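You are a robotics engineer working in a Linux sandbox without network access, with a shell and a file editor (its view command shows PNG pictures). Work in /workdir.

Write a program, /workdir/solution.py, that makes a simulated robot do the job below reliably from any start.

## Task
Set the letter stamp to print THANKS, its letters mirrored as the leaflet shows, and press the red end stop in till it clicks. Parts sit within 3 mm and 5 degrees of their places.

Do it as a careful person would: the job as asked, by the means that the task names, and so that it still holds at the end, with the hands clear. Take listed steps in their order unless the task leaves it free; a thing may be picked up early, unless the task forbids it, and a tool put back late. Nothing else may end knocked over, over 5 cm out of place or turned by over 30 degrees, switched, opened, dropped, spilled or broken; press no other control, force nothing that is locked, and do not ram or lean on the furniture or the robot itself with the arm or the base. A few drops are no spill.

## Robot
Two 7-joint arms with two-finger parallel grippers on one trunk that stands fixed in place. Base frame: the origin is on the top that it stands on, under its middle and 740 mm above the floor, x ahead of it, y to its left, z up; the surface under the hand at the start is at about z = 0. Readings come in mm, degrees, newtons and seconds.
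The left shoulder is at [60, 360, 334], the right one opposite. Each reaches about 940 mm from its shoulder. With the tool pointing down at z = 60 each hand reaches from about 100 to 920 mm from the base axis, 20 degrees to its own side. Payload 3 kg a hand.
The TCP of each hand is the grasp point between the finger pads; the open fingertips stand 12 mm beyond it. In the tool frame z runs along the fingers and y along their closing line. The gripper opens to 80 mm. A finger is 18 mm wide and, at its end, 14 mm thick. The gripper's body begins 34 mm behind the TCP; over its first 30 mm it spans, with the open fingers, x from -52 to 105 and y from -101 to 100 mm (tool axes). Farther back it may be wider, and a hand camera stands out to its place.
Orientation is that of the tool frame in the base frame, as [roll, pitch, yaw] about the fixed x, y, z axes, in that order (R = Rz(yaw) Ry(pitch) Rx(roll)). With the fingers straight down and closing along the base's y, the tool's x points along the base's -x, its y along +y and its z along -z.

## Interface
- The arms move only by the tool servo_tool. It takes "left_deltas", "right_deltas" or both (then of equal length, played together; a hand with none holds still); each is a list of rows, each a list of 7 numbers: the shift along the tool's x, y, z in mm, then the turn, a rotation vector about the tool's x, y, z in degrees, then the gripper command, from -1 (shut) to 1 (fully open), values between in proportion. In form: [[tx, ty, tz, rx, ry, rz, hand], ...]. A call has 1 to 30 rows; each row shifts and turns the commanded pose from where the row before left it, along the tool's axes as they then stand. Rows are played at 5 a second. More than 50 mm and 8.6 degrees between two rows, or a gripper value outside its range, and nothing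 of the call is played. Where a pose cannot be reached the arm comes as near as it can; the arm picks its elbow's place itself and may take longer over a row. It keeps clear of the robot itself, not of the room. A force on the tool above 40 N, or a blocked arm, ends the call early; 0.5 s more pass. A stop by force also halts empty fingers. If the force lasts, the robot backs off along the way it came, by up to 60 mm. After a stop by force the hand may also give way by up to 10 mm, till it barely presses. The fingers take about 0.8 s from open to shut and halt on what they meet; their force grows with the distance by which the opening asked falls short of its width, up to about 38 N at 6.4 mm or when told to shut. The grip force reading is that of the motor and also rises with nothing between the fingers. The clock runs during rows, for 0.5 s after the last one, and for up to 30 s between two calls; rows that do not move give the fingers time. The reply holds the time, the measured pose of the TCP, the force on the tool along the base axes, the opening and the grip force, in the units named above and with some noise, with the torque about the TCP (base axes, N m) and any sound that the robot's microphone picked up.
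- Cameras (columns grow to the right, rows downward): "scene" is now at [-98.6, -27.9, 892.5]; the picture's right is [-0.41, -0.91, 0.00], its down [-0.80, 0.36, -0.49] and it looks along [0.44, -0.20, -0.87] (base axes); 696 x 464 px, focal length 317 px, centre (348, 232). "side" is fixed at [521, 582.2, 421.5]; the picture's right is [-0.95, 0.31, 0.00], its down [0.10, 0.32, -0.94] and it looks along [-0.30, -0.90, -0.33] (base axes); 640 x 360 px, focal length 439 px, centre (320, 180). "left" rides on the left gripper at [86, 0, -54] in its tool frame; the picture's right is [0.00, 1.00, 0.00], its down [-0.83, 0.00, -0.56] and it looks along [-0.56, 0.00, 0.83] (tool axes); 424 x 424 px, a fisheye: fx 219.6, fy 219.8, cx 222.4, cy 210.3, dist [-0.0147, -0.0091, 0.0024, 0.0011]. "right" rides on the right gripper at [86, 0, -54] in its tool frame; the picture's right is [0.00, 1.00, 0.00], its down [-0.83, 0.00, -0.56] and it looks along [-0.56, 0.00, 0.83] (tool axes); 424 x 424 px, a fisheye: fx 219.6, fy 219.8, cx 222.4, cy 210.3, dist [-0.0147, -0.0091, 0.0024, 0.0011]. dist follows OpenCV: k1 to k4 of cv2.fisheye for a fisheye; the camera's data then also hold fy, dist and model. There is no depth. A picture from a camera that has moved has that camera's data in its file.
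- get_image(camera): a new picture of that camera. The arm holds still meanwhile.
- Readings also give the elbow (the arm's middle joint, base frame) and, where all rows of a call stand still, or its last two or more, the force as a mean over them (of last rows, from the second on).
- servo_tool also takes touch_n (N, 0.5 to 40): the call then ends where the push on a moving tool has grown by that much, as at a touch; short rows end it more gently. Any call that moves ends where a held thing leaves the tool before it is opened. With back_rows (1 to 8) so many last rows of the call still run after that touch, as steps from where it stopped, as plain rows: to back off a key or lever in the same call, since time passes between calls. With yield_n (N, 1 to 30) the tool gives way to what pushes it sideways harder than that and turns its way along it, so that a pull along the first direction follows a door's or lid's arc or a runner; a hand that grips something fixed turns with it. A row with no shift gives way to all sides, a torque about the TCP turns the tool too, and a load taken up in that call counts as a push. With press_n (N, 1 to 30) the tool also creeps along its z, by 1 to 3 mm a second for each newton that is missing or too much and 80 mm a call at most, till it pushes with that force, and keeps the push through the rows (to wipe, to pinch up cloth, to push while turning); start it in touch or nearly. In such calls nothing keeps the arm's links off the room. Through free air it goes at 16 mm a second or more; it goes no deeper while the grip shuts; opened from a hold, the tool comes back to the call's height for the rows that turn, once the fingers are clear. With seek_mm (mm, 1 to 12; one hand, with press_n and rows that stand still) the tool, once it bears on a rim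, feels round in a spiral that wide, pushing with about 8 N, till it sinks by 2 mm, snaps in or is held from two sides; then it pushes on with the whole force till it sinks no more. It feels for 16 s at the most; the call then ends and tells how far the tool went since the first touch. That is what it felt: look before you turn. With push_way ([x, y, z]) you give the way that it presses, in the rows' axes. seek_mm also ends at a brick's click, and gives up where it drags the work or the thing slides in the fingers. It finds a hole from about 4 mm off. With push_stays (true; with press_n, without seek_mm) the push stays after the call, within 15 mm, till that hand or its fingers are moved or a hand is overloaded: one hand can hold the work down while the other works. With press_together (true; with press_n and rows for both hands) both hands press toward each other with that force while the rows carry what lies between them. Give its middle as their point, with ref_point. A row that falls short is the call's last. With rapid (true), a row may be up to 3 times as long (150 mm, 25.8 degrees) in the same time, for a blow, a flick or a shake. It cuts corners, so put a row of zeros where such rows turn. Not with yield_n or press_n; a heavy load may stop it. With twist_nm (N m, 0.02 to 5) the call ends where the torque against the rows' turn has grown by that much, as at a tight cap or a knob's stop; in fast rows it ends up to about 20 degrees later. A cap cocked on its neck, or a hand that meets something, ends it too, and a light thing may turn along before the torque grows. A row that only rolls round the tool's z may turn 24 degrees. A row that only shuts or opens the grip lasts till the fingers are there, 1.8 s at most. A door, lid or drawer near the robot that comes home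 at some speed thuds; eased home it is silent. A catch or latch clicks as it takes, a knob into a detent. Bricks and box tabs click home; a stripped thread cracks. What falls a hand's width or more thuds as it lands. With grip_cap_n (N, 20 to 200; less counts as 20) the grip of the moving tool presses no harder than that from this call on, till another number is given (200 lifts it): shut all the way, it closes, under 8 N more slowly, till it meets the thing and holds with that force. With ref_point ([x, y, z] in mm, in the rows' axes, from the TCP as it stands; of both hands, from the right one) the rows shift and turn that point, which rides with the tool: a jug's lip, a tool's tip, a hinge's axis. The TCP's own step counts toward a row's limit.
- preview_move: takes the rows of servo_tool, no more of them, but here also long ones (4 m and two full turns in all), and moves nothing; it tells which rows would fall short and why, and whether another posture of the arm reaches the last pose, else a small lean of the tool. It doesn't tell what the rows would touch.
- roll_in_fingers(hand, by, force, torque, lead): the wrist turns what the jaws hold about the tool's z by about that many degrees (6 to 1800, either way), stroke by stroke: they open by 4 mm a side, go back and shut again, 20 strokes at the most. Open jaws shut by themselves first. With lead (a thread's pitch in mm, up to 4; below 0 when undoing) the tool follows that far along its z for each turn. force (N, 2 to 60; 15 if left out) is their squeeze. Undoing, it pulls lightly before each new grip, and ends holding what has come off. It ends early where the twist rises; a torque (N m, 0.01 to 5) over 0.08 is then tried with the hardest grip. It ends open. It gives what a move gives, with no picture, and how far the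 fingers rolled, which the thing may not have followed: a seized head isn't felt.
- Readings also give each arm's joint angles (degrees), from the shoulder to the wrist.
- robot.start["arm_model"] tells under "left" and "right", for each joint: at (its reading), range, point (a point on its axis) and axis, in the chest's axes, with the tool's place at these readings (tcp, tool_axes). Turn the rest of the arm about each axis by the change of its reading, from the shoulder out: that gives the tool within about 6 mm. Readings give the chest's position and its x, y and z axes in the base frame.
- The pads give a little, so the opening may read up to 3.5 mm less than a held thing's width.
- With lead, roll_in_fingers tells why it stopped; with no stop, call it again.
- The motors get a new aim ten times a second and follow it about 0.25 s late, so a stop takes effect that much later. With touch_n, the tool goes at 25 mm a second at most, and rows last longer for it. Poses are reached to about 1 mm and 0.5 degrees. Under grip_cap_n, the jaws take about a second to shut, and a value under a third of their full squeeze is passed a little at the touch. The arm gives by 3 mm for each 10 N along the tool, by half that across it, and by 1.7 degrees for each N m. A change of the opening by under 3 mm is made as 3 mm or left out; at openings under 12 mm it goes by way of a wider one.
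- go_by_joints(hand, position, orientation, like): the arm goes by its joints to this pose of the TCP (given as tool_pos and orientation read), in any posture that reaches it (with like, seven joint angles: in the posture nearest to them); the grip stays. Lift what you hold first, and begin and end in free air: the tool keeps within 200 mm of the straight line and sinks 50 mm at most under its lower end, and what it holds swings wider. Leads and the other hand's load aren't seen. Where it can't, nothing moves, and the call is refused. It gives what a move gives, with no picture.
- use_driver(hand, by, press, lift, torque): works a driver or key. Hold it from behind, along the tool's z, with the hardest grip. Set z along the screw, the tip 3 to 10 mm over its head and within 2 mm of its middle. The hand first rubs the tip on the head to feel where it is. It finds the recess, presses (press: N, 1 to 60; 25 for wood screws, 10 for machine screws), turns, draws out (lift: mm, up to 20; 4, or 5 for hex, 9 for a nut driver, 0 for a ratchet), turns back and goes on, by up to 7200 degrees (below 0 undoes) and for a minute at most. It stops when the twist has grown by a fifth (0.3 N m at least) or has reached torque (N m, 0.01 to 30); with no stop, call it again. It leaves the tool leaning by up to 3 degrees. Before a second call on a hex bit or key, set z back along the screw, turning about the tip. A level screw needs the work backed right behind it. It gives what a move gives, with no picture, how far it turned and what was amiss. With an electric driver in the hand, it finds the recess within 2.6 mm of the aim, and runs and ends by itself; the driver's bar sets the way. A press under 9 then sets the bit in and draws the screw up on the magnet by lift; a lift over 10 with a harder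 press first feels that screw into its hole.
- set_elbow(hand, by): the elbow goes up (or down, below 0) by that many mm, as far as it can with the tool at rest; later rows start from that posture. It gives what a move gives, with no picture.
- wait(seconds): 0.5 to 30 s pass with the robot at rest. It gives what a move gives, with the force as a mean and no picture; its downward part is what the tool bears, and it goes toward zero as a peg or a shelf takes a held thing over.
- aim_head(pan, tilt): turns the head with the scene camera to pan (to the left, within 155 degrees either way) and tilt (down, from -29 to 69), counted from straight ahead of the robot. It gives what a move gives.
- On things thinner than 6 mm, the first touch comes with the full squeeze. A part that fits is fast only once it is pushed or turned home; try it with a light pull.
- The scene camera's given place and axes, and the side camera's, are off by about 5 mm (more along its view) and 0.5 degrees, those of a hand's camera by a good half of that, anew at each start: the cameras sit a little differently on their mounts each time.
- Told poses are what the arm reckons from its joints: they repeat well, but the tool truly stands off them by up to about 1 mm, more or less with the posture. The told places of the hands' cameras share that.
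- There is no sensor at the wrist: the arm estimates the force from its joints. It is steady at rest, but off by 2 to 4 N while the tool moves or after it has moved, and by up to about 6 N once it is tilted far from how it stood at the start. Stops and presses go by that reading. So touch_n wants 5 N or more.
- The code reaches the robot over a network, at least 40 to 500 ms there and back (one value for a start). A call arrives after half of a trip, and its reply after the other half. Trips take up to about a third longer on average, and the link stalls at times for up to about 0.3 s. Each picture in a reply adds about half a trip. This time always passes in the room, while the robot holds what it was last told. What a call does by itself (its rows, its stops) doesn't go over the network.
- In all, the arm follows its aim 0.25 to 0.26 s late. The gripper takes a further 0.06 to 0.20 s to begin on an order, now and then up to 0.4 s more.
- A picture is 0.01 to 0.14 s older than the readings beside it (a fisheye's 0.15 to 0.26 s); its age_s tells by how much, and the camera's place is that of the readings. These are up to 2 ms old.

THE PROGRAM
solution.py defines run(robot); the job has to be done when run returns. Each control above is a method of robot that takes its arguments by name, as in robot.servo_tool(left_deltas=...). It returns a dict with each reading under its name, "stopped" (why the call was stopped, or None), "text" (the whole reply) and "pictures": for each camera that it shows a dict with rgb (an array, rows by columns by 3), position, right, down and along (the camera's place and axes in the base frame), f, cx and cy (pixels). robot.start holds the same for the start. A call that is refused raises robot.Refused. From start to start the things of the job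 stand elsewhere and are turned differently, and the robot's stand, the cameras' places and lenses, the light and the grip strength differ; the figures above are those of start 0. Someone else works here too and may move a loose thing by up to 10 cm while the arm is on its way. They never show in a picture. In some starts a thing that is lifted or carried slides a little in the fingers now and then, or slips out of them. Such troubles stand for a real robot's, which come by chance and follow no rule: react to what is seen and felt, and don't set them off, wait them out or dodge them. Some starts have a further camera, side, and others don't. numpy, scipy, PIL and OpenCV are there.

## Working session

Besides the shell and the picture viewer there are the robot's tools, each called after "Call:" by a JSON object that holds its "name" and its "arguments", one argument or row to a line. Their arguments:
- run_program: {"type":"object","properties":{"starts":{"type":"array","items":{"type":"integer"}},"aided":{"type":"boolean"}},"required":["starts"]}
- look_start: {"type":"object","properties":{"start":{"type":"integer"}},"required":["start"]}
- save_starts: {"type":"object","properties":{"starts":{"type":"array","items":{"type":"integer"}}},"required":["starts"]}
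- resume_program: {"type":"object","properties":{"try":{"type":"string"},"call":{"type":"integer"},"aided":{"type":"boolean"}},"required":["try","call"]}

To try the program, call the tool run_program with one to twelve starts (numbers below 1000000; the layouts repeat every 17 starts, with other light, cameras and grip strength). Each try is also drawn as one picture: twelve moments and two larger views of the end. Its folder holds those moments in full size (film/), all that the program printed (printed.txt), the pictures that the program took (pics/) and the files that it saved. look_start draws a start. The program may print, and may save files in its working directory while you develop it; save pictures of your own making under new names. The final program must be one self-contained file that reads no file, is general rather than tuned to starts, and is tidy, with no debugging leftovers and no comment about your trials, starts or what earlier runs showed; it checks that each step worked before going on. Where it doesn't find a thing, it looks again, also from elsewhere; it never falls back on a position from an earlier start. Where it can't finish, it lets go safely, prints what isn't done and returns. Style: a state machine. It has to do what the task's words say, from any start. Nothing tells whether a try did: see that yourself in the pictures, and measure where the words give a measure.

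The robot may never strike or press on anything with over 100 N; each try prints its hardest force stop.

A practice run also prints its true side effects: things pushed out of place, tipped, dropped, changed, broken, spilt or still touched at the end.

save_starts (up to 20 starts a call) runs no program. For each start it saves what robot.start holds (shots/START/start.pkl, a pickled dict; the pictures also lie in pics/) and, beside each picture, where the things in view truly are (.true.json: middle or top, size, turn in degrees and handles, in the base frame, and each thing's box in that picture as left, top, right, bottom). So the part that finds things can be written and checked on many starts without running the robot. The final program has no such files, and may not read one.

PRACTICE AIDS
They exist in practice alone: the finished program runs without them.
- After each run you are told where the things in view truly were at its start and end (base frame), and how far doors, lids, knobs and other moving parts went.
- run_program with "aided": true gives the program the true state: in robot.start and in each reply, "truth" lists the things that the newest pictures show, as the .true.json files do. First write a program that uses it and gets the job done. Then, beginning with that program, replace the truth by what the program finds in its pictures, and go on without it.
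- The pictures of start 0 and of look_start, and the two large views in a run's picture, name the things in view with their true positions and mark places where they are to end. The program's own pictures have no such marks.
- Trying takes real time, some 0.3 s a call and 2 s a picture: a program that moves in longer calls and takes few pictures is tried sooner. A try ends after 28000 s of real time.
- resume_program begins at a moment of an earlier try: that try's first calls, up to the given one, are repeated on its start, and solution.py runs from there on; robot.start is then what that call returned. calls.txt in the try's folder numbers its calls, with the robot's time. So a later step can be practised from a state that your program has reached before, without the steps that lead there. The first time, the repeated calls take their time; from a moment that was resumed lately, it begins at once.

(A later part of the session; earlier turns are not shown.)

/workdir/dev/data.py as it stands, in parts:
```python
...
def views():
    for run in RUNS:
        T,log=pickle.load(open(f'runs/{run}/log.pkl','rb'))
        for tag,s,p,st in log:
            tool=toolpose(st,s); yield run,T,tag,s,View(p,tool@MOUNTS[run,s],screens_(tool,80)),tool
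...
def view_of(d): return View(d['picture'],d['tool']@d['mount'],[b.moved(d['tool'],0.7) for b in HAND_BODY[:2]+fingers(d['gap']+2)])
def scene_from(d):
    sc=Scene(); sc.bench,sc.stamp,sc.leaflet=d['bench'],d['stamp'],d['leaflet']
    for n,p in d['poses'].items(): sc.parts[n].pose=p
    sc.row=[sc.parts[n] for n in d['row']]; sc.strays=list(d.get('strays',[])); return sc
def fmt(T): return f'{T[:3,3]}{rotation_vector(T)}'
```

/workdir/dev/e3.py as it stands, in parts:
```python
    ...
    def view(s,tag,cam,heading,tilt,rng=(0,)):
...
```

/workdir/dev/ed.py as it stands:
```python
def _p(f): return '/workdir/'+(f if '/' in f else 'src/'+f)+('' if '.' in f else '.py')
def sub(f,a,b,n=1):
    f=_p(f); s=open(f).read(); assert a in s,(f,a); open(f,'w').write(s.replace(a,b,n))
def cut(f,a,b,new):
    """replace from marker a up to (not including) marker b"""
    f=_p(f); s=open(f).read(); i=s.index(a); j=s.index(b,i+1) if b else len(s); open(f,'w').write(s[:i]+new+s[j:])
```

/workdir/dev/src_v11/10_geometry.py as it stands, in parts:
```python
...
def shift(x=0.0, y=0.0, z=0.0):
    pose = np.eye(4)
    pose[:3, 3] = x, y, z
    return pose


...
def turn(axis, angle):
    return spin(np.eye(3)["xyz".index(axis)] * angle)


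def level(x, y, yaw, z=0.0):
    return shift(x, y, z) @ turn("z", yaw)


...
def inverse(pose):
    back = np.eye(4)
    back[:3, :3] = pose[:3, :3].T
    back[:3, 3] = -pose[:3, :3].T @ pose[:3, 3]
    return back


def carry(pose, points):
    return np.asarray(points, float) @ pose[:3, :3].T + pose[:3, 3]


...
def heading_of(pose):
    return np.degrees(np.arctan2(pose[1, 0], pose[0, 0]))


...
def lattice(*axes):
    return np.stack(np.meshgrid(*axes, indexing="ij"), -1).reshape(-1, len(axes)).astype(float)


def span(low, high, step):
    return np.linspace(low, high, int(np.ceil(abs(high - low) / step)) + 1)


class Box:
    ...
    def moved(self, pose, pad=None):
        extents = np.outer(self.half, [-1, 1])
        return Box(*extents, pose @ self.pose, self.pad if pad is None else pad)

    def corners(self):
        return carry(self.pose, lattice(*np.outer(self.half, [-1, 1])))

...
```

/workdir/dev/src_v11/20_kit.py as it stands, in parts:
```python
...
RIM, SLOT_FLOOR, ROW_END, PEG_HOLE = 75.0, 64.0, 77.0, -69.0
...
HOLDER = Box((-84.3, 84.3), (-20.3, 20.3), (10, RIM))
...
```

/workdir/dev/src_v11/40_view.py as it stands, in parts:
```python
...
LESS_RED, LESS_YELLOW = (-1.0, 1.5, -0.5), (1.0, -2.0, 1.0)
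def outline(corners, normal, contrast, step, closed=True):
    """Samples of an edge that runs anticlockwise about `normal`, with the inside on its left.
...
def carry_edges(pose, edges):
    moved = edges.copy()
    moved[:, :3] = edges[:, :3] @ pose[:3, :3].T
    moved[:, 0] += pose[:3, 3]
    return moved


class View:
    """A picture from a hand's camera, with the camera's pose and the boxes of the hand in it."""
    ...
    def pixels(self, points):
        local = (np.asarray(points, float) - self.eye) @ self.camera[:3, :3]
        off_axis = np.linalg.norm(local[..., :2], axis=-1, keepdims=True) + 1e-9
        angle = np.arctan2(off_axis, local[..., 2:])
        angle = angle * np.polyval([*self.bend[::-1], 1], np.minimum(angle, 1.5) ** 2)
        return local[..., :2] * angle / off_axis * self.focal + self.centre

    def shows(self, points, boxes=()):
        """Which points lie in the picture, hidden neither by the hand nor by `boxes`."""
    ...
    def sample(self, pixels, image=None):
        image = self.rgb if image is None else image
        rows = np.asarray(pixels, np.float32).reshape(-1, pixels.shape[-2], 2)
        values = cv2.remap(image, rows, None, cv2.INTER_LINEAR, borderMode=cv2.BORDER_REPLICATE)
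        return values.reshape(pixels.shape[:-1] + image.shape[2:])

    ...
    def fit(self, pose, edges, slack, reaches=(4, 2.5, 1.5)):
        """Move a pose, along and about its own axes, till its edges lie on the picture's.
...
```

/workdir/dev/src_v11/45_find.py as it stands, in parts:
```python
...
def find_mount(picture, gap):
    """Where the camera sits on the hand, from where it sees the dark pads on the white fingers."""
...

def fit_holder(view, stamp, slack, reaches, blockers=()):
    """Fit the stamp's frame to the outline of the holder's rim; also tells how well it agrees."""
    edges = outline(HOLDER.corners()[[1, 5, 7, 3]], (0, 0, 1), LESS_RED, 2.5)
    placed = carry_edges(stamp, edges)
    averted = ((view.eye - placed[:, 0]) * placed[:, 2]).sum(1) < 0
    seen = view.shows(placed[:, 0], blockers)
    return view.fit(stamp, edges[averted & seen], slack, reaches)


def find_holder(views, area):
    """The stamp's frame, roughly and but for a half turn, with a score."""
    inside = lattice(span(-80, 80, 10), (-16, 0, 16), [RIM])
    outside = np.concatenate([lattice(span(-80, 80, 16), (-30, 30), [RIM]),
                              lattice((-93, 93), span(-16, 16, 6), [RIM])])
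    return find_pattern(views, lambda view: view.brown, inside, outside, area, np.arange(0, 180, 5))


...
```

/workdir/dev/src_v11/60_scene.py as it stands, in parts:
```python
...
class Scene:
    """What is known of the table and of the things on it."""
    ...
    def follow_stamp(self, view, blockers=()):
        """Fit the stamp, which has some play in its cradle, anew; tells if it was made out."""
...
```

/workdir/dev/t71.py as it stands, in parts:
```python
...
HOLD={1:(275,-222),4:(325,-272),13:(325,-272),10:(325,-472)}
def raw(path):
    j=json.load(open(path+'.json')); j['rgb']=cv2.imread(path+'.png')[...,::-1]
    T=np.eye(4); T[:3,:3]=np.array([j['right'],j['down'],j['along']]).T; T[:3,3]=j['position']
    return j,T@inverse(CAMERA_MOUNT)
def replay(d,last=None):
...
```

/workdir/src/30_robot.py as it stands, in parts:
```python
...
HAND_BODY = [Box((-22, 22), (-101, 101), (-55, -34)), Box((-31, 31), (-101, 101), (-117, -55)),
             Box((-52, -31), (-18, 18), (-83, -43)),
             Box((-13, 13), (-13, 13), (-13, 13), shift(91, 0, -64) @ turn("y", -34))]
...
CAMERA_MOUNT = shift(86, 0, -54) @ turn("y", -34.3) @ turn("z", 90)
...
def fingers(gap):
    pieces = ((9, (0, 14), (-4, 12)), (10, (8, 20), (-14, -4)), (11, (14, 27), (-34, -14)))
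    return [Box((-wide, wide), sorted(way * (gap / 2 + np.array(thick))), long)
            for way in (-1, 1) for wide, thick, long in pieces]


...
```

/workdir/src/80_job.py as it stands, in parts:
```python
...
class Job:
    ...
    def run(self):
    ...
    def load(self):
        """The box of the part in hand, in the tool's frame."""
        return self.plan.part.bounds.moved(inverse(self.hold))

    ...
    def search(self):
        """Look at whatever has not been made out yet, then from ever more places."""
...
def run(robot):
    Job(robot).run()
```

```bash
cd /workdir && sed -n 120,175p runs/031_start656/calls.txt | head -5; python3 - <<'E'
exec(open('dev/t71.py').read().split("if __name__")[0])
for d in ('runs/031_start656','runs/032_start656'):
    for n,s in (('001','left'),('002','right')):
        m,sh=find_mount(raw(f'{d}/pics/{n}_{s}')[0],80.); print(d,s,round(sh,2),fmt(inverse(CAMERA_MOUNT)@m))
    for f in sorted(glob.glob(d+'/pics/*_right.json'))[:12]:
        j,t=raw(f[:-5]); print('  ',f[-14:],fmt(t),j.get('age_s'))
E
```

```text
120 188.9 s servo_tool
121 190.4 s servo_tool
122 191.3 s servo_tool
123 191.5 s get_image
124 195.6 s servo_tool
runs/031_start656 left 0.99 [ 0.07  3.26 -0.75][ 0.   -0.01 -0.37]
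runs/031_start656 right 0.99 [ 4.01 -1.1  -8.44][-0.   -0.01 -0.11]
   000_right.json [  70.82 -779.1   327.32][   0.12 -179.81    0.01] 0.19
   002_right.json [  70.42 -779.11  327.33][   0.09 -179.82    0.  ] 0.187
   033_right.json [ 366.42 -665.74  215.19][   0.07 -165.1    -0.12] 0.184
   043_right.json [ 162.95 -574.5   126.71][-140.49  -70.92  -46.02] 0.197
   055_right.json [ 327.9  -531.03  135.84][-106.51 -106.58  -34.85] 0.186
   065_right.json [ 326.09 -530.79  135.68][-106.68 -106.9   -35.  ] 0.175
   073_right.json [ 445.91 -474.63  125.68][ -53.67 -159.79   -5.49] 0.178
   087_right.json [ 326.7  -511.62  134.64][-120.89 -120.82  -12.79] 0.194
   096_right.json [ 326.1  -510.51  135.01][-120.88 -120.82  -12.81] 0.196
   102_right.json [ 418.72 -611.61  126.04][140.27 -86.22  30.14] 0.189
   115_right.json [ 325.61 -487.23  135.7 ][-113.79 -114.14  -24.5 ] 0.181
   125_right.json [ 326.15 -488.66  134.96][-114.15 -114.29  -23.76] 0.174
runs/032_start656 left 0.99 [ 0.07  3.26 -0.75][ 0.   -0.01 -0.37]
runs/032_start656 right 0.99 [ 4.01 -1.1  -8.44][-0.   -0.01 -0.11]
   000_right.json [  70.82 -779.1   327.32][   0.12 -179.81    0.01] 0.19
   002_right.json [  70.43 -779.11  327.33][   0.09 -179.82    0.  ] 0.197
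   032_right.json [ 366.91 -671.37  214.42][   0.19 -164.7     0.07] 0.181
   041_right.json [ 163.62 -573.62  127.15][-141.17  -70.04  -45.83] 0.17
   053_right.json [ 328.08 -536.74  136.11][-106.52 -106.6   -35.04] 0.193
   063_right.json [ 326.11 -536.84  135.31][-106.51 -106.62  -35.05] 0.172
   069_right.json [ 446.22 -474.27  125.62][ -52.1  -160.24   -5.33] 0.171
   082_right.json [ 326.72 -516.12  134.53][-120.95 -120.93  -12.44] 0.191
   091_right.json [ 326.28 -515.54  135.59][-121.41 -121.35  -11.94] 0.187
   095_right.json [ 420.23 -612.41  124.25][ -94.84 -152.84   -0.16] 0.166
   108_right.json [ 326.65 -491.66  132.85][ 127.12 -127.36    0.29] 0.168
   118_right.json [ 326.13 -491.33  133.91][-126.72  126.83    1.68] 0.171
```

```bash
cd /workdir && cat > dev/t73.py <<'E'
# replay of the first estimate of the holder in finished runs
exec(open('dev/t71.py').read().split("if __name__")[0])
def first_views(d):
    fs=sorted(f[:-5] for f in glob.glob(d+'/pics/*_left.json') if '/000_' not in f)
    m,sh=find_mount(raw(fs[0])[0],80.); k=1
    while sh<=.6: m,sh=find_mount(raw(fs[k])[0],80.); k+=1
    out=[]
    for f in fs[k:k+4]:
        j,tool=raw(f); out.append((f,View(j,tool@m,[b.moved(tool,.7) for b in HAND_BODY[:2]+fingers(82)])))
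    return out
if __name__=='__main__':
  for d in sys.argv[1:]:
    s=int(d.split('start')[1]); hx,hy=HOLD.get(s%17,(325,-172))
    vs=first_views(d)
    n=next(i for i,(f,v) in enumerate(vs) if v.eye[2]<415)
    bench,score=find_holder([v for f,v in vs[:n]],((120,620),(-700,600)))
    bench=bench if bench[0,1]>0 else bench@turn('z',180)
    b,sh=fit_holder(vs[n][1],bench,(5,5,0,0,0,3),(5,3,2,1.5))
    print(d,s%17,'rough',(bench[:2,3]-(hx,hy)).round(1),round(heading_of(bench)),f'{score:.2f}','fit',(b[:2,3]-(hx,hy)).round(1),f'{heading_of(b):.1f} {sh:.2f}',flush=True)
E
python3 dev/t73.py runs/031_* runs/032_* runs/030_* runs/028_*; grep -h "^  holder" -m1 runs/0[12]*/trace.txt | awk '{gsub(/[\[\]]/," "); print $3}' | sort -n | uniq -c | awk '{printf "%s(%s) ",$2,$1}'
```

```text
runs/031_start654 8 rough [-1. -4.] -90 0.99 fit [-1.7 -2.9] -89.9 0.86
runs/031_start655 9 rough [-1.  0.] -90 0.99 fit [-2.3  0.3] -89.9 0.95
runs/031_start656 10 rough [-1.  8.] -90 0.94 fit [2.2 6.2] -90.1 0.80
runs/031_start657 11 rough [-1.  0.] -90 0.96 fit [ 0.1 -0.3] -89.8 0.99
runs/031_start658 12 rough [-1.  0.] -90 0.99 fit [-0.4  0.9] -89.8 0.99
runs/031_start659 13 rough [-1.  4.] -90 0.95 fit [0.5 1.3] -90.0 0.86
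runs/031_start660 14 rough [-1.  0.] -90 0.98 fit [-2.8  1.4] -90.1 0.99
runs/031_start661 15 rough [-1.  0.] -90 0.93 fit [-2.2  1.2] -90.3 0.79
runs/031_start662 16 rough [-1. -4.] -90 0.98 fit [ 0.3 -2.4] -90.4 0.99
runs/031_start663 0 rough [-1.  0.] -90 0.90 fit [-1.9 -0.6] -89.9 0.98
runs/031_start664 1 rough [-3. -2.] -90 0.98 fit [-3.8 -1.7] -89.9 0.85
runs/031_start665 2 rough [-1.  0.] -90 0.99 fit [-1.7  0.1] -90.1 0.90
runs/032_start656 10 rough [-1.  8.] -90 0.94 fit [2.3 0.4] -90.0 0.97
runs/030_start316 10 rough [-1.  8.] -90 0.90 fit [ 1.5 -0.3] -90.3 0.79
runs/030_start409 1 rough [ 1. -2.] -90 0.98 fit [ 0.3 -1. ] -89.8 0.79
runs/030_start503 10 rough [-1.  8.] -90 0.88 fit [3.8 0.1] -90.2 0.96
runs/030_start510 0 rough [3. 0.] -90 0.99 fit [ 1.4 -0.2] -90.0 0.93
runs/030_start537 10 rough [3. 8.] -90 0.95 fit [ 1.2 -1. ] -89.9 0.97
runs/030_start571 10 rough [-1.  4.] -90 0.81 fit [ 0.8 -0.7] -90.1 0.98
runs/030_start630 1 rough [ 1. -2.] -90 0.98 fit [ 0.3 -0.5] -90.0 0.99
runs/030_start649 3 rough [ 3. -4.] -90 0.92 fit [ 0.5 -1.7] -90.0 0.93
runs/028_start642 13 rough [-1.  0.] -90 1.00 fit [-1.2 -2. ] -89.9 0.97
runs/028_start643 14 rough [-1.  0.] -90 1.00 fit [-0.5  0.9] -89.7 0.98
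runs/028_start644 15 rough [-1.  0.] -90 0.98 fit [-2.2 -0.7] -90.3 0.86
runs/028_start645 16 rough [-1.  0.] -90 0.92 fit [-1.8 -0.6] -89.9 0.98
runs/028_start646 0 rough [-1.  0.] -90 1.00 fit [-2. -2.] -90.3 0.95
runs/028_start647 1 rough [1. 2.] -90 0.99 fit [-2.2  1.4] -89.7 0.95
runs/028_start648 2 rough [-1.  0.] -90 0.97 fit [0.5 0.4] -89.9 0.71
runs/028_start649 3 rough [ 3. -4.] -90 0.92 fit [ 1.2 -1.7] -89.7 0.92
runs/028_start650 4 rough [-1.  4.] -90 1.00 fit [-0.3  0.8] -89.9 0.87
runs/028_start651 5 rough [-1.  0.] -90 0.98 fit [-0.1 -0.5] -89.9 0.98
runs/028_start652 6 rough [-1.  0.] -90 0.99 fit [-1.7  0.5] -89.9 0.99
runs/028_start653 7 rough [-1.  0.] -90 0.96 fit [-1.2 -1.1] -89.9 0.98
-472.8(1) -472.5(1) -472.4(1) -472.2(3) -472.(2) -471.9(2) -471.8(2) -471.7(3) -471.4(1) -471.1(2) -471.(2) -466.(1) -465.7(1) -273.9(1) -273.3(1) -272.8(1) -272.6(1) -272.4(1) -272.3(1) -272.2(1) -272.1(1) -271.9(3) -271.7(2) -222.9(1) -222.8(2) -222.5(3) -222.4(1) -222.3(1) -222.2(1) -222.1(1) -221.4(1) -173.6(2) -173.3(3) -173.2(4) -172.9(3) -172.8(4) -172.7(2) -172.6(5) -172.5(2) -172.4(5) -172.3(2) -172.2(4) -172.1(2) -172.(1) -171.9(1) -171.8(1) -171.7(2) -171.3(1) -171.2(1) -167.7(1) 
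```

```bash
cd /workdir && sed -n 1,60p src/40_view.py; cat > /tmp/x.py <<'E'
exec(open('dev/t73.py').read().split("if __name__")[0])
d='runs/031_start656'; hx,hy=325,-472
vs=first_views(d); f,v=[x for x in vs if x[1].eye[2]<415][0]
ims=[]
for off in (8,4,0,-4,-8):
    b,sh=fit_holder(v,level(hx-1,hy+off,90),(5,5,0,0,0,3),(5,3,2,1.5)); print(off,fmt(b),sh)
    if off in (8,0):
        u,w=v.pixels(np.array([hx,hy,75.])).astype(int); K=7
        im=cv2.resize(u8(v.rgb)[w-70:w+70,u-70:u+70],None,fx=K,fy=K,interpolation=cv2.INTER_CUBIC)
        e=carry_edges(b,outline(HOLDER.corners()[[1,5,7,3]],(0,0,1),LESS_RED,2.5))
        for p in v.pixels(e[:,0]): cv2.circle(im,tuple(np.int32((p-(u-70,w-70)+.5)*K)),1,(0,255,0),-1)
        ims.append(im)
cv2.imwrite('/tmp/a.png',np.hstack(ims)[...,::-1])
E
python3 /tmp/x.py
```

```text
# ---------------------------------------------------------------- pictures

# What grows across an edge, as weights on the logarithms of red, green and blue.
LIGHTER, ANYTHING = (1.0, 0.0, 0.0), (0.0, 0.0, 0.0)
LESS_RED, LESS_YELLOW = (-1.0, 1.5, -0.5), (1.0, -2.0, 1.0)


def outline(corners, normal, contrast, step, closed=True):
    """Samples of an edge that runs anticlockwise about `normal`, with the inside on its left.

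    Each holds a point, the edge's direction, the way out and the contrast in going out.
    """
    corners = np.asarray(corners, float)
    rows = []
    for a, b in list(zip(corners, np.roll(corners, -1, 0)))[:None if closed else -1]:
        count = max(1, int(np.linalg.norm(b - a) / step))
        along = unit(b - a)
        rows += [(a + (b - a) * (k + 0.5) / count, along, np.cross(along, normal), contrast)
                 for k in range(count)]
    return np.array(rows)


def silhouette(box, eye, contrast):
    """Samples of the edges that bound a box as seen from `eye`."""
    eye, rows = carry(box.back, eye), []
    for first, second in itertools.combinations(np.concatenate([np.eye(3), -np.eye(3)]), 2):
        along = np.cross(first, second)
        shown = [normal @ eye > np.abs(normal) @ box.half for normal in (first, second)]
        if along.any() and shown[0] != shown[1]:
            reach = np.abs(along) @ box.half - 1.5
            rows += [((first + second) * box.half + t * along, along, first + second, contrast)
                     for t in span(-reach, reach, 1.5)]
    return carry_edges(box.pose, np.array(rows).reshape(-1, 4, 3))


def carry_edges(pose, edges):
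    moved = edges.copy()
    moved[:, :3] = edges[:, :3] @ pose[:3, :3].T
    moved[:, 0] += pose[:3, 3]
    return moved


class View:
    """A picture from a hand's camera, with the camera's pose and the boxes of the hand in it."""

    def __init__(self, picture, camera, screens=()):
        self.camera, self.screens = camera, list(screens)
        self.eye = camera[:3, 3]
        self.focal = np.array([picture["f"], picture["fy"]])
        self.centre = np.array([picture["cx"], picture["cy"]])
        self.bend = picture["dist"]
        rgb = cv2.GaussianBlur(np.asarray(picture["rgb"], np.float32), (0, 0), 0.6)
        self.size = np.array(rgb.shape[1::-1])
        # The gripper's white body fills the foot of the picture and tells the colour cast.
        white = np.median(rgb[-52:-28, 160:-140], (0, 1)) + 1
        self.rgb = rgb * (white.mean() / white)
        red, green, blue = cv2.split(cv2.GaussianBlur(np.log(self.rgb + 10), (0, 0), 0.6))
        self.light = self.rgb[..., 0].copy()
        self.warm = np.clip((red - blue - 0.06) / 0.12, 0, 1)
        self.hue = np.clip(red - 2 * green + blue, -0.2, 0.2)  # low on wood, high on rubberTraceback (most recent call last):
  File "/tmp/x.py", line 1, in <module>
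    exec(open('dev/t73.py').read().split("if __name__")[0])
    ~~~~^^^^^^^^^^^^^^^^^^^^^^^^^^^^^^^^^^^^^^^^^^^^^^^^^^^
  File "<string>", line 2
    exec(open('dev/t71.py').read().split("
                                         ^
SyntaxError: unterminated string literal (detected at line 2)
```

View /tmp/a.png

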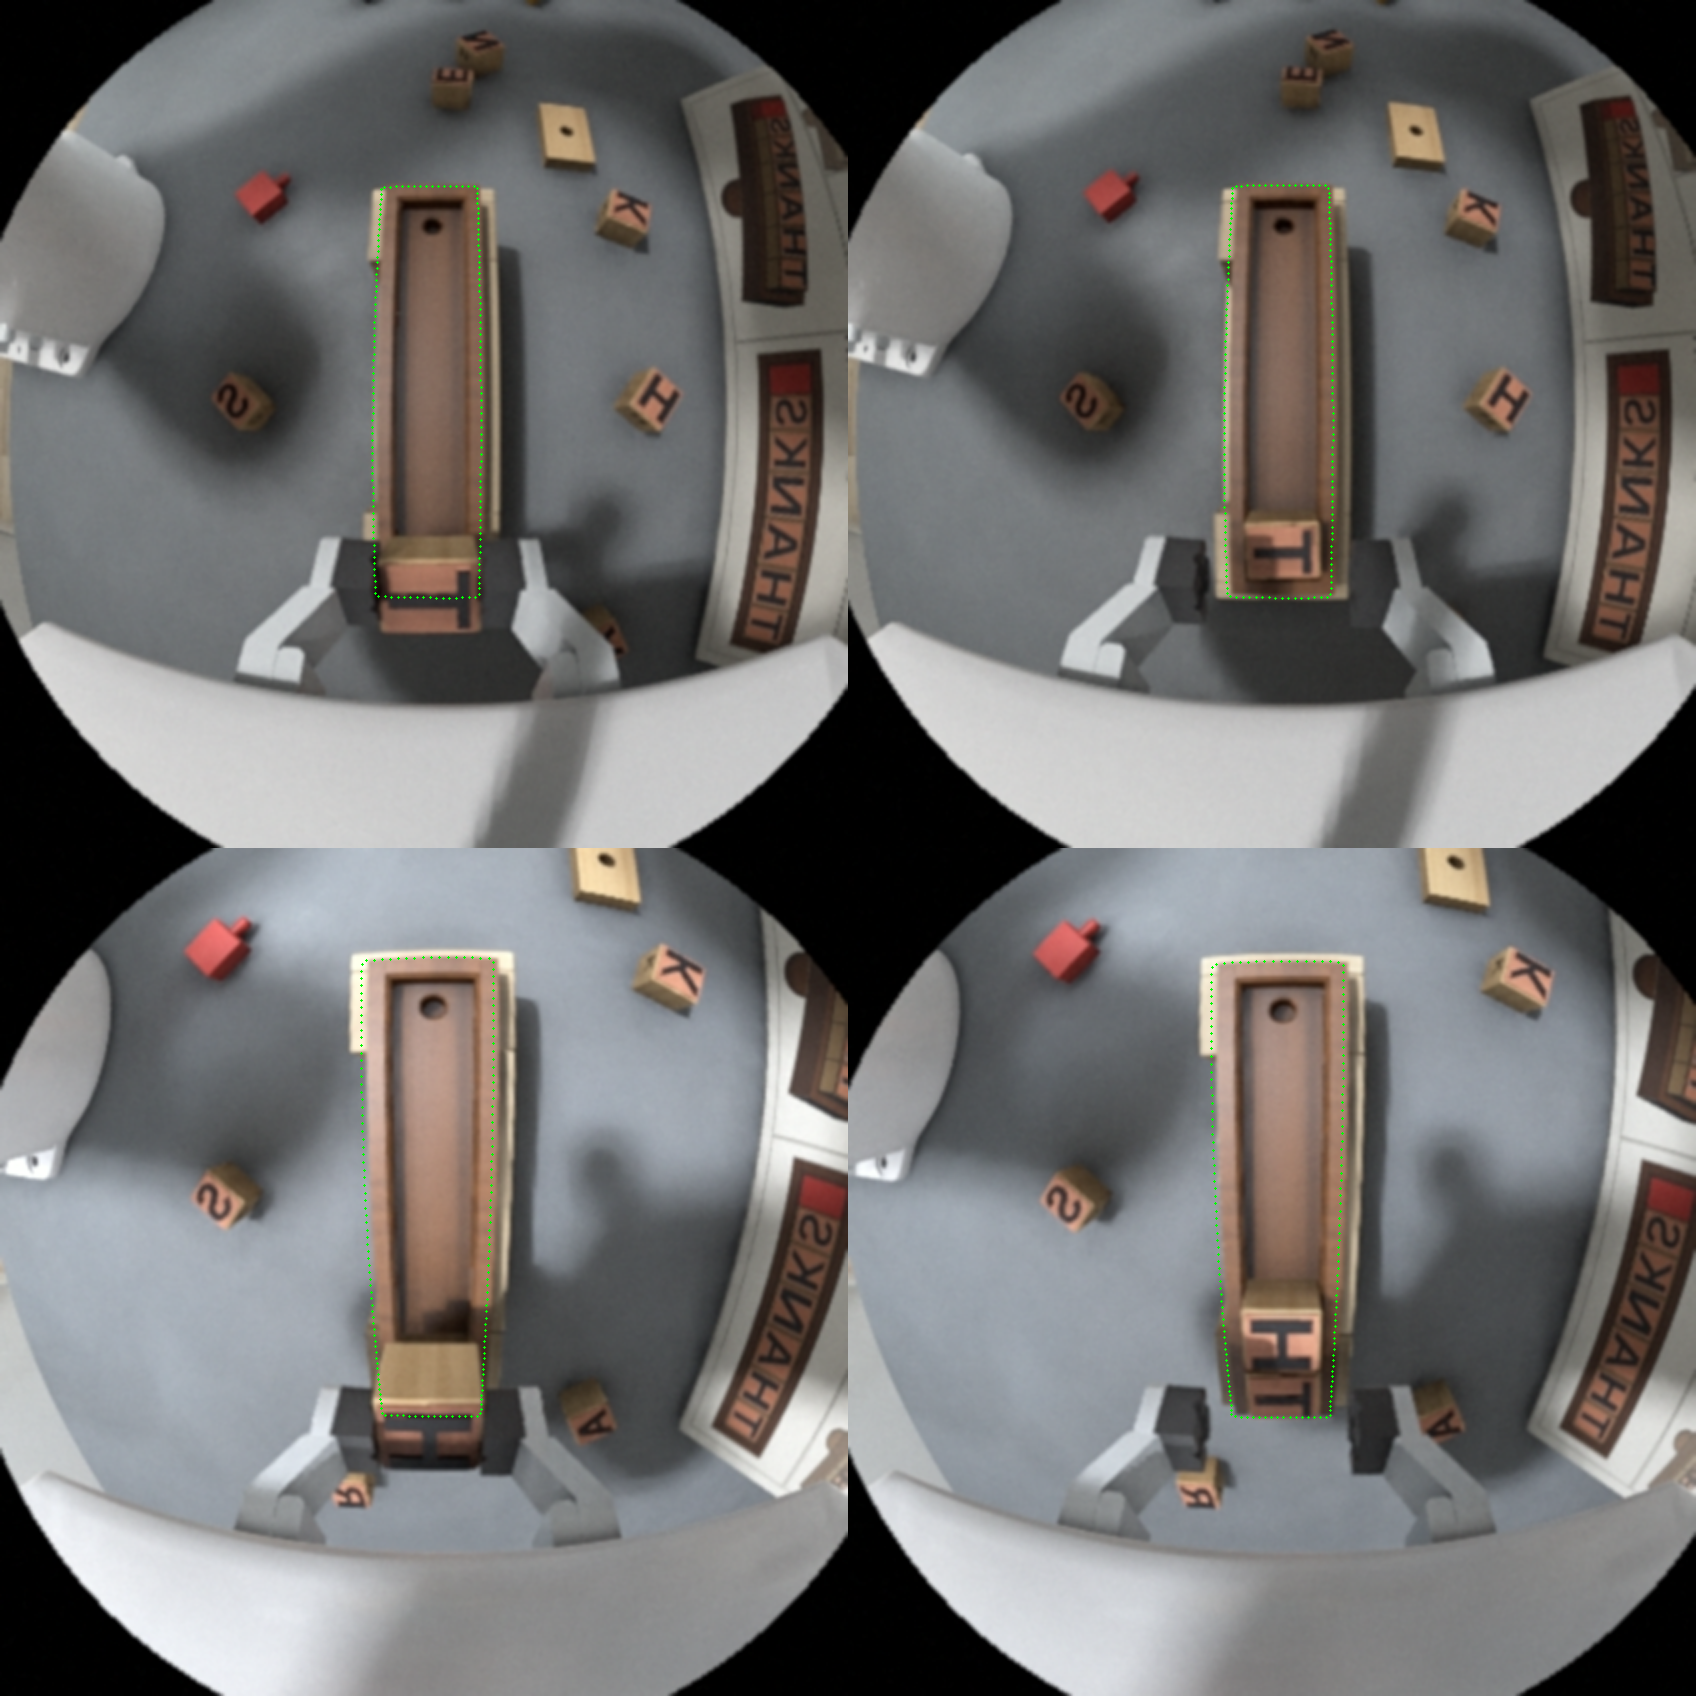

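```bash
cd /workdir && python3 - <<'E'
a=open('dev/t71.py').read().split("\nif __name__")[0]
b=open('dev/t73.py').read()
fv=b[b.index('def first_views'):b.index("\nif __name__==")]
open('dev/replay.py','w').write(a+'\n'+fv+'\n')
E
sed -i '1s#.*#exec(open("dev/replay.py").read())#' /tmp/x.py; sed -i 's#/tmp/a.png#/tmp/b.png#; s/K=7/K=5/' /tmp/x.py; python3 /tmp/x.py
```

```text
8 [ 327.17 -465.84    0.  ][ 0.    0.   89.87] 0.7951807228915663
4 [ 327.16 -471.79    0.  ][ 0.    0.   89.88] 0.9216867469879518
0 [ 327.16 -471.85    0.  ][ 0.    0.   89.88] 0.9216867469879518
-4 [ 327.16 -471.9     0.  ][ 0.    0.   89.88] 0.9216867469879518
-8 [ 327.16 -471.93    0.  ][ 0.    0.   89.88] 0.927710843373494
```

View /tmp/b.png

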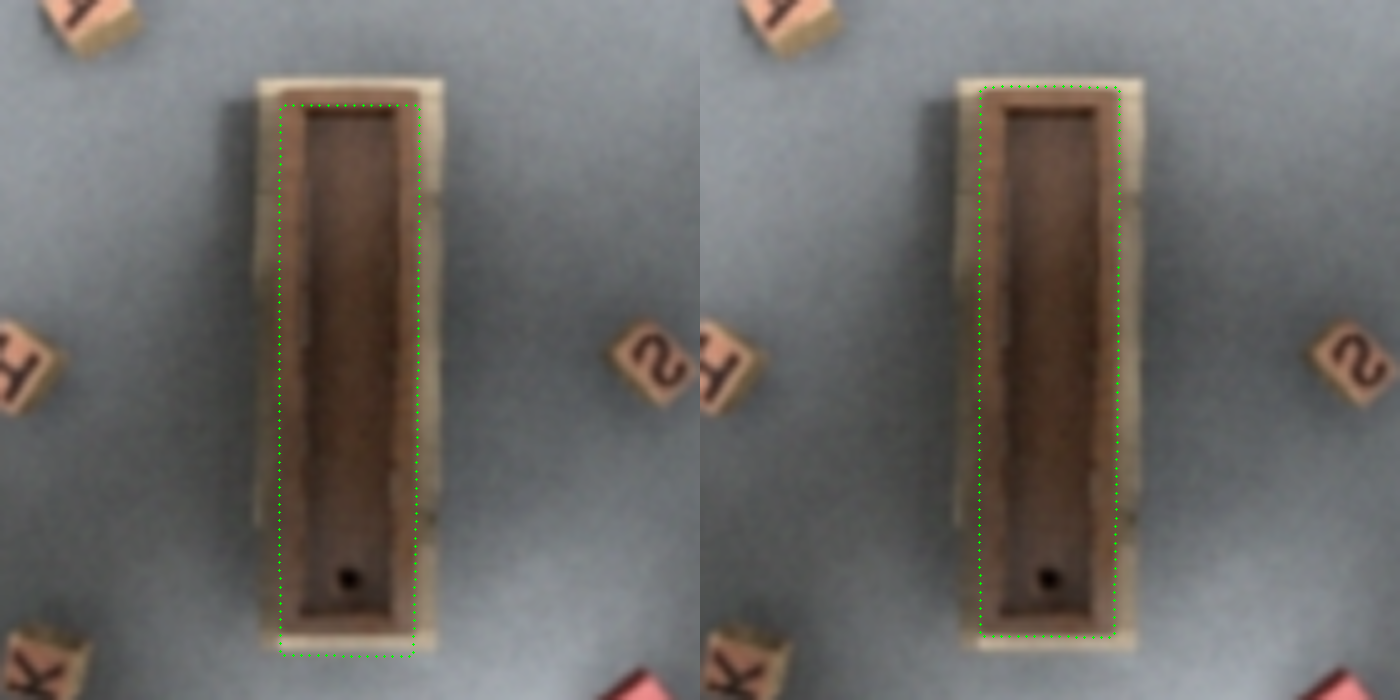

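```bash
cd /workdir && nproc && python3 - <<'E'
exec(open('/workdir/dev/ed.py').read())
cut('45_find','def fit_holder','def find_holder','''def align_ends(view, stamp, blockers):
    """Slide the stamp's frame along the slot if the holder's brown plainly ends elsewhere.

    The slot's and the cradle's ends lie close by, and an edge fit can take them for the rim's.
    """
    half, slides = HOLDER.half[0], span(-10, 10, 1)
    contrasts = []
    for way in (1, -1):
        inside, outside = (carry(stamp, lattice(way * (half + across) + slides, span(-15, 15, 3),
                                                [RIM])) for across in (-2.5, 2.5))
        if way * carry(inverse(stamp), view.eye)[0] < half:
            browns = [view.sample(view.pixels(points), view.brown) for points in (inside, outside)]
            seen = view.shows(inside, blockers) & view.shows(outside, blockers)
            contrasts.append(((browns[0] - browns[1]) * seen).reshape(len(slides), -1).mean(1))
    contrast = np.sum(contrasts, 0)
    plain = contrast.max() > 0.3 and contrast.max() > 2 * contrast[slides == 0]
    return stamp @ shift(slides[contrast.argmax()]) if plain else stamp


def fit_holder(view, stamp, slack, reaches, blockers=()):
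    """Fit the stamp's frame to the outline of the holder's rim; also tells how well it agrees."""
    stamp = align_ends(view, stamp, blockers)
    edges = outline(HOLDER.corners()[[1, 5, 7, 3]], (0, 0, 1), LESS_RED, 2.5)
    placed = carry_edges(stamp, edges)
    averted = ((view.eye - placed[:, 0]) * placed[:, 2]).sum(1) < 0
    seen = view.shows(placed[:, 0], blockers)
    return view.fit(stamp, edges[averted & seen], slack, reaches)


''')
E
grep -n "def lattice" -A6 src/10_geometry.py; grep -n "def span" -A4 src/10_geometry.py
cat > dev/t74.py <<'E'
# along-slot lock of the holder fit, with and without align_ends, from displaced starts
exec(open('dev/replay.py').read())
from multiprocessing import Pool
new_align=align_ends
OFFS=(-8,-6,-3,0,3,6,8)
def one(run):
    global align_ends
    s=int(run.split('start')[1]); hx,hy=HOLD.get(s%17,(325,-172)); out=[]
    try: D=load(run)
    except Exception: return out
    first=[i for i,d in enumerate(D) if d['state']=='find_stamp'][-1:]
    for i,d in enumerate(D):
        if not (d['state'] in ('aim','check_row','press','inspect','review') or i in first): continue
        v=view_of(d); res=[]
        for al in (lambda v,s,b:s,new_align):
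            align_ends=al; r=[]
            for off in OFFS:
                if i in first:
                    st,sh=fit_holder(v,level(hx,hy+off,-90),(5,5,0,0,0,3),(5,3,2,1.5))
                else:
                    sc=scene_from(d); st0=sc.stamp.copy(); st0[1,3]=hy+off
                    for p in sc.row:
                        if p.pose is not None: p.pose=st0@inverse(sc.stamp)@p.pose
                    sc.stamp=st0; bl=[]
                    if d['state']=='aim': bl=[sc.parts[d['part']].bounds.moved(inverse(d['hold'])).moved(d['tool'],1.0)]
                    sc.follow_stamp(v,bl); st=sc.stamp
                r.append(st[1,3]-hy)
            res.append(r)
        out.append((run,i,d['state'],d['part'],np.array(res)))
    return out
if __name__=='__main__':
    runs=[f.split('/')[1] for r in sys.argv[1:] for f in sorted(glob.glob(f'runs/{r}_*/views.pkl'))]
    with Pool() as p: R=sum(p.map(one,runs,1),[])
    pickle.dump(R,open('/tmp/t74.pkl','wb'))
    for st in ('find_stamp','aim','check_row','press','inspect','review'):
        A=np.array([r[4] for r in R if r[2]==st])
        if len(A):
            print(st,len(A),'share off by >3 mm, per start offset',OFFS)
            for k in (0,1): print('   ','old new'.split()[k],(np.abs(A[:,k])>3).mean(0).round(3))
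    for r in R:
        if abs(r[4][1,3]-r[4][0,3])>1.2: print(r[:4],r[4].round(1).tolist())
E
time python3 dev/t74.py 017 019 022 024 026 030 032
```

```text
2
92:def lattice(*axes):
93-    return np.stack(np.meshgrid(*axes, indexing="ij"), -1).reshape(-1, len(axes)).astype(float)
94-
95-
96-def span(low, high, step):
97-    return np.linspace(low, high, int(np.ceil(abs(high - low) / step)) + 1)
98-
96:def span(low, high, step):
97-    return np.linspace(low, high, int(np.ceil(abs(high - low) / step)) + 1)
98-
99-
100-class Box:
find_stamp 51 share off by >3 mm, per start offset (-8, -6, -3, 0, 3, 6, 8)
    old [0.04 0.   0.   0.   0.   0.   0.1 ]
    new [0. 0. 0. 0. 0. 0. 0.]
aim 352 share off by >3 mm, per start offset (-8, -6, -3, 0, 3, 6, 8)
    old [0.99 0.97 0.26 0.   0.28 0.94 0.96]
    new [0.67 0.65 0.19 0.01 0.21 0.49 0.45]
check_row 352 share off by >3 mm, per start offset (-8, -6, -3, 0, 3, 6, 8)
    old [1.   0.98 0.12 0.   0.15 0.97 0.98]
    new [0.54 0.51 0.12 0.05 0.13 0.43 0.4 ]
press 50 share off by >3 mm, per start offset (-8, -6, -3, 0, 3, 6, 8)
    old [1.   1.   0.16 0.   0.04 1.   1.  ]
    new [0.8  0.8  0.02 0.   0.04 0.8  0.9 ]
inspect 55 share off by >3 mm, per start offset (-8, -6, -3, 0, 3, 6, 8)
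    old [0.84 0.76 0.   0.   0.   0.82 0.82]
    new [0.11 0.11 0.   0.   0.   0.13 0.13]
review 27 share off by >3 mm, per start offset (-8, -6, -3, 0, 3, 6, 8)
    old [1.   1.   0.   0.   0.   0.96 0.93]
    new [0. 0. 0. 0. 0. 0. 0.]
('017_start403', 9, 'check_row', 'T') [[-7.6, -7.2, -3.0, 0.8, 2.9, 5.3, 7.5], [-7.6, -7.2, -7.2, -7.2, 2.9, 5.3, 3.2]]
('017_start405', 7, 'check_row', 'T') [[-9.1, -3.9, -2.0, -0.7, 1.0, 5.0, 8.0], [-2.0, -2.0, -2.0, -2.0, -1.6, -1.6, -1.6]]
('017_start406', 7, 'check_row', 'T') [[-7.4, -7.0, -6.4, 0.5, 3.0, 5.1, 8.1], [-7.4, -7.0, -7.0, -7.0, 3.0, 5.1, 3.7]]
('017_start409', 7, 'check_row', 'T') [[-8.9, -8.3, -0.7, 0.3, 1.4, 6.1, 7.9], [-8.9, -9.2, -9.2, -9.2, 1.4, 1.4, 1.4]]
('017_start411', 7, 'check_row', 'T') [[-7.6, -7.3, -1.5, 0.1, 1.3, 5.3, 7.6], [-7.6, -7.3, -7.5, -7.5, -7.5, 4.9, 4.9]]
('019_start502', 6, 'aim', 'T') [[-8.3, -4.7, -2.7, -0.9, 1.6, 6.0, 8.0], [-2.7, -4.7, -2.7, -2.7, -2.7, -2.7, -2.1]]
('019_start502', 7, 'check_row', 'T') [[-9.0, -5.0, -3.0, -1.0, 2.4, 6.0, 8.0], [-3.6, -5.0, -3.0, -3.6, -3.6, -3.6, 8.0]]
('019_start505', 9, 'check_row', 'T') [[-8.1, -7.7, -1.8, 0.2, 1.3, 6.0, 6.2], [-8.1, -7.7, -8.1, -8.1, 1.3, 2.6, 1.3]]
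('019_start508', 7, 'check_row', 'T') [[-7.5, -7.2, -2.6, 0.4, 3.1, 5.8, 7.8], [-7.5, -7.2, -7.2, -7.2, 3.1, 3.4, 3.4]]
('019_start511', 7, 'check_row', 'T') [[-8.9, -8.4, -1.7, -0.3, 2.2, 5.7, 8.0], [-8.9, 2.6, 2.6, 2.2, 2.2, 2.2, 2.2]]
('022_start513', 7, 'check_row', 'T') [[-8.3, -7.8, -2.0, 0.2, 1.8, 5.5, 8.0], [-8.3, -7.8, -8.1, -8.1, 1.8, 1.8, 1.8]]
('022_start513', 11, 'aim', 'H') [[-7.7, -5.7, -5.4, -0.1, 3.0, 6.0, 8.0], [-5.4, -5.4, -5.4, -5.4, -5.4, -5.4, -0.2]]
('022_start514', 10, 'check_row', 'T') [[-9.0, -8.4, -1.4, 0.2, 3.3, 5.0, 7.9], [-9.0, -9.0, -9.2, -9.2, 3.3, 0.8, 0.8]]
('022_start515', 8, 'aim', 'T') [[-8.0, -6.0, -3.0, 0.8, 1.1, 6.4, 6.6], [1.1, 1.3, 6.2, 6.2, 1.1, 6.4, 6.6]]
('022_start515', 9, 'check_row', 'T') [[-6.9, -6.6, -5.9, 0.7, 4.0, 4.7, 8.1], [-6.9, -6.6, -6.6, -6.6, 4.0, 4.7, 4.2]]
('022_start516', 7, 'check_row', 'T') [[-6.8, -4.4, -3.4, -0.8, 2.8, 6.0, 8.0], [-14.4, -14.4, -3.4, -3.4, -3.4, -3.4, -3.4]]
('022_start520', 12, 'aim', 'H') [[-7.6, -5.6, -5.3, 0.0, 3.0, 6.0, 8.0], [-5.3, -5.6, -5.3, -5.3, -5.3, -5.3, 8.0]]
('022_start520', 13, 'check_row', 'H') [[-7.4, -5.5, -5.3, 0.1, 2.2, 6.0, 8.0], [-5.3, -5.5, -5.3, -5.3, -5.3, -5.3, 8.0]]
('022_start562', 7, 'check_row', 'T') [[-8.1, -7.7, -2.5, 0.1, 1.8, 5.7, 7.9], [-8.1, -7.7, -8.3, -8.3, 1.8, 4.0, 4.0]]
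('024_start608', 12, 'aim', 'T') [[-7.9, -4.7, -2.2, -0.5, 1.6, 5.4, 8.0], [-7.9, -4.7, -2.2, -3.7, -3.7, -2.9, 8.0]]
('024_start608', 13, 'check_row', 'T') [[-8.1, -5.7, -2.3, -0.5, 2.0, 6.0, 8.0], [-4.1, -5.7, -2.3, -4.1, -4.1, -3.1, 8.0]]
('024_start613', 7, 'check_row', 'T') [[-7.4, -7.0, -6.1, 0.4, 3.4, 5.8, 6.6], [-7.4, -7.0, 5.5, 5.5, 5.5, 5.8, 5.5]]
('030_start316', 23, 'check_row', 'H') [[-8.8, -6.4, -2.7, -0.3, 2.3, 5.7, 7.9], [-8.8, -6.4, -2.7, -6.4, -6.4, -3.5, 7.9]]
('030_start409', 14, 'check_row', 'T') [[-8.8, -8.2, -2.5, 0.4, 1.5, 5.9, 8.0], [-8.8, -9.0, -9.0, -9.0, 1.5, 1.5, 1.5]]
('030_start630', 7, 'check_row', 'T') [[-7.6, -7.1, -2.1, 0.3, 2.7, 4.9, 8.0], [-7.6, -7.1, 4.1, 4.1, 2.7, 4.1, 4.1]]
('030_start649', 7, 'check_row', 'T') [[-8.5, -7.9, -1.9, 0.3, 1.7, 5.8, 8.3], [-8.5, -7.9, -8.5, -8.5, -8.2, 5.8, 8.3]]
real	1m21.318s
user	2m37.233s
sys	0m1.902s
```

```bash
cd /workdir && python3 - <<'E'
exec(open('/workdir/dev/ed.py').read())
cut('45_find','def align_ends','def find_holder','''def align_ends(view, stamp):
    """Slide the stamp's frame along the slot to where the holder's brown ends, seen from above.

    The slot's and the cradle's ends lie close by, and an edge fit could take them for the rim's.
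    """
    def brown_at(offset):
        points = carry(stamp, lattice(slides + offset, span(-15, 15, 3), [RIM]))
        return view.sample(view.pixels(points), view.brown).reshape(len(slides), -1).mean(1)

    slides = span(-14, 14, 1)
    contrast = sum(brown_at(end * 0.97) - brown_at(end * 1.03) for end in HOLDER.half[0] * SIGNS)
    return stamp @ shift(slides[contrast.argmax()])


def fit_holder(view, stamp, slack, reaches, blockers=()):
    """Fit the stamp's frame to the outline of the holder's rim; also tells how well it agrees."""
    edges = outline(HOLDER.corners()[[1, 5, 7, 3]], (0, 0, 1), LESS_RED, 2.5)
    placed = carry_edges(stamp, edges)
    averted = ((view.eye - placed[:, 0]) * placed[:, 2]).sum(1) < 0
    seen = view.shows(placed[:, 0], blockers)
    return view.fit(stamp, edges[averted & seen], slack, reaches)


''')
sub('45_find','''    contrast = sum(brown_at(end * 0.97) - brown_at(end * 1.03) for end in HOLDER.half[0] * SIGNS)
''','''    inside, outside = HOLDER.half[0] - 2.5, HOLDER.half[0] + 2.5
    contrast = sum(brown_at(way * inside) - brown_at(way * outside) for way in (1, -1))
''')
E
cat > dev/t75.py <<'E'
# first fit with align_ends on every recorded run; then the survey's middle view
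exec(open('dev/replay.py').read())
from multiprocessing import Pool
def one(d):
    s=int(d.split('start')[1]); hx,hy=HOLD.get(s%17,(325,-172))
    try:
        fs=sorted(f[:-5] for f in glob.glob(d+'/pics/*_left.json') if '/000_' not in f)
        m,sh=find_mount(raw(fs[0])[0],80.)
        vs=[]
        for f in fs[1:8]:
            j,tool=raw(f); vs.append(View(j,tool@m,[b.moved(tool,.7) for b in HAND_BODY[:2]+fingers(82)]))
        v=next(v for v in vs if abs(v.eye[2]-400)<8)
    except Exception as e: return None
    errs=[];shs=[]
    for off in (-12,-8,-4,0,4,8,12):
        for dx in (-4,0,4):
            b,sh=fit_holder(v,align_ends(v,level(hx+dx,hy+off,90)),(5,5,0,0,0,3),(5,3,2,1.5)); errs.append(b[1,3]-hy); shs.append(sh)
    b,sh=fit_holder(v,align_ends(v,level(hx,hy,-90)),(5,5,0,0,0,3),(5,3,2,1.5))
    mid=[w for w in vs if abs(w.eye[2]-290)<8 and abs(w.eye[1]-hy)<20]
    e2=(np.nan,np.nan)
    if mid:
        sc=Scene(); sc.bench=sc.stamp=b
        if sc.follow_stamp(mid[0]): e2=sc.stamp[:2,3]-(hx,hy)
    return d,np.ptp(errs),min(shs),*(b[:2,3]-(hx,hy)),*e2
if __name__=='__main__':
    runs=[d for d in sorted(glob.glob('runs/0*_start*')) if int(d[5:8])>=10]
    with Pool() as p: R=[r for r in p.map(one,runs,1) if r]
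    A=np.array([r[1:] for r in R]); print(len(R),'max spread',A[:,0].max().round(2),'min share',np.sort(A[:,1])[:8].round(2))
    print('400 mm: rms',np.sqrt((A[:,2:4]**2).mean(0)).round(2),'max',np.abs(A[:,2:4]).max(0).round(1))
    print('290 mm: rms',np.sqrt(np.nanmean(A[:,4:]**2,0)).round(2),'max',np.nanmax(np.abs(A[:,4:]),0).round(1),'missing',np.isnan(A[:,4]).sum())
    for r in R:
        if r[1]>1 or abs(r[4])>2.4 or abs(r[6])>2.2 or r[2]<.7: print(r[0],np.round(r[1:],1))
E
time python3 dev/t75.py; python3 - <<'E'
import glob,re,numpy as np
HOLD={1:(275,-222),4:(325,-272),13:(325,-272),10:(325,-472)}
for t in sorted(glob.glob('/workdir/runs/0[123]*/trace.txt')):
    s=int(re.search(r'start(\d+)',t).group(1)); hy=HOLD.get(s%17,(0,-172))[1]
    ys=[float(m.group(1).split()[1])-hy for m in re.finditer(r'  holder \[(.*?)\] \S+ share (0\.[7-9]|1\.)',open(t).read())]
    if ys and np.abs(ys).max()>2.6: print(t[14:-10],np.round(ys,1).tolist())
E
```

```text
135 max spread 0.14 min share [0.66 0.69 0.7  0.75 0.76 0.76 0.77 0.79]
400 mm: rms [1.71 1.09] max [3.9 2.9]
290 mm: rms [1.38 0.93] max [3.4 2.4] missing 0
runs/017_start401 [ 0.   0.7 -1.2  0.4 -1.2  0.3]
runs/019_start508 [ 0.   0.7 -2.3 -1.7 -1.2 -1.4]
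runs/022_start516 [ 0.   1.  -1.9 -2.9 -1.3 -2.2]
runs/026_start635 [ 0.   1.  -0.5 -2.8 -0.1 -2.1]
runs/026_start636 [ 0.   0.8 -2.9 -2.5 -2.2 -1.5]
runs/026_start639 [ 0.   1.   1.  -2.8  0.7 -2. ]
runs/031_start654 [ 0.   0.9 -1.6 -2.8 -0.4 -2.4]
runs/031_start662 [ 0.1  0.8  0.4 -2.4  0.7 -1.9]
010_start206 [-1.6, 0.7, 0.7, 0.7, -0.8, -0.4, -0.8, -0.8, -0.3, -1.1, -1.5, -2.0, -1.6, -2.2, -2.7, -2.6, -2.6, -2.4, -1.0]
010_start207 [4.3]
029_start316 [6.0, 6.6, 6.6, 6.6, 4.5, 3.9, 1.3, 1.5, 1.3, 1.3, 1.3, 0.6, 0.3, 0.2, 0.2]
real	0m35.612s
user	1m1.992s
sys	0m3.775s
```

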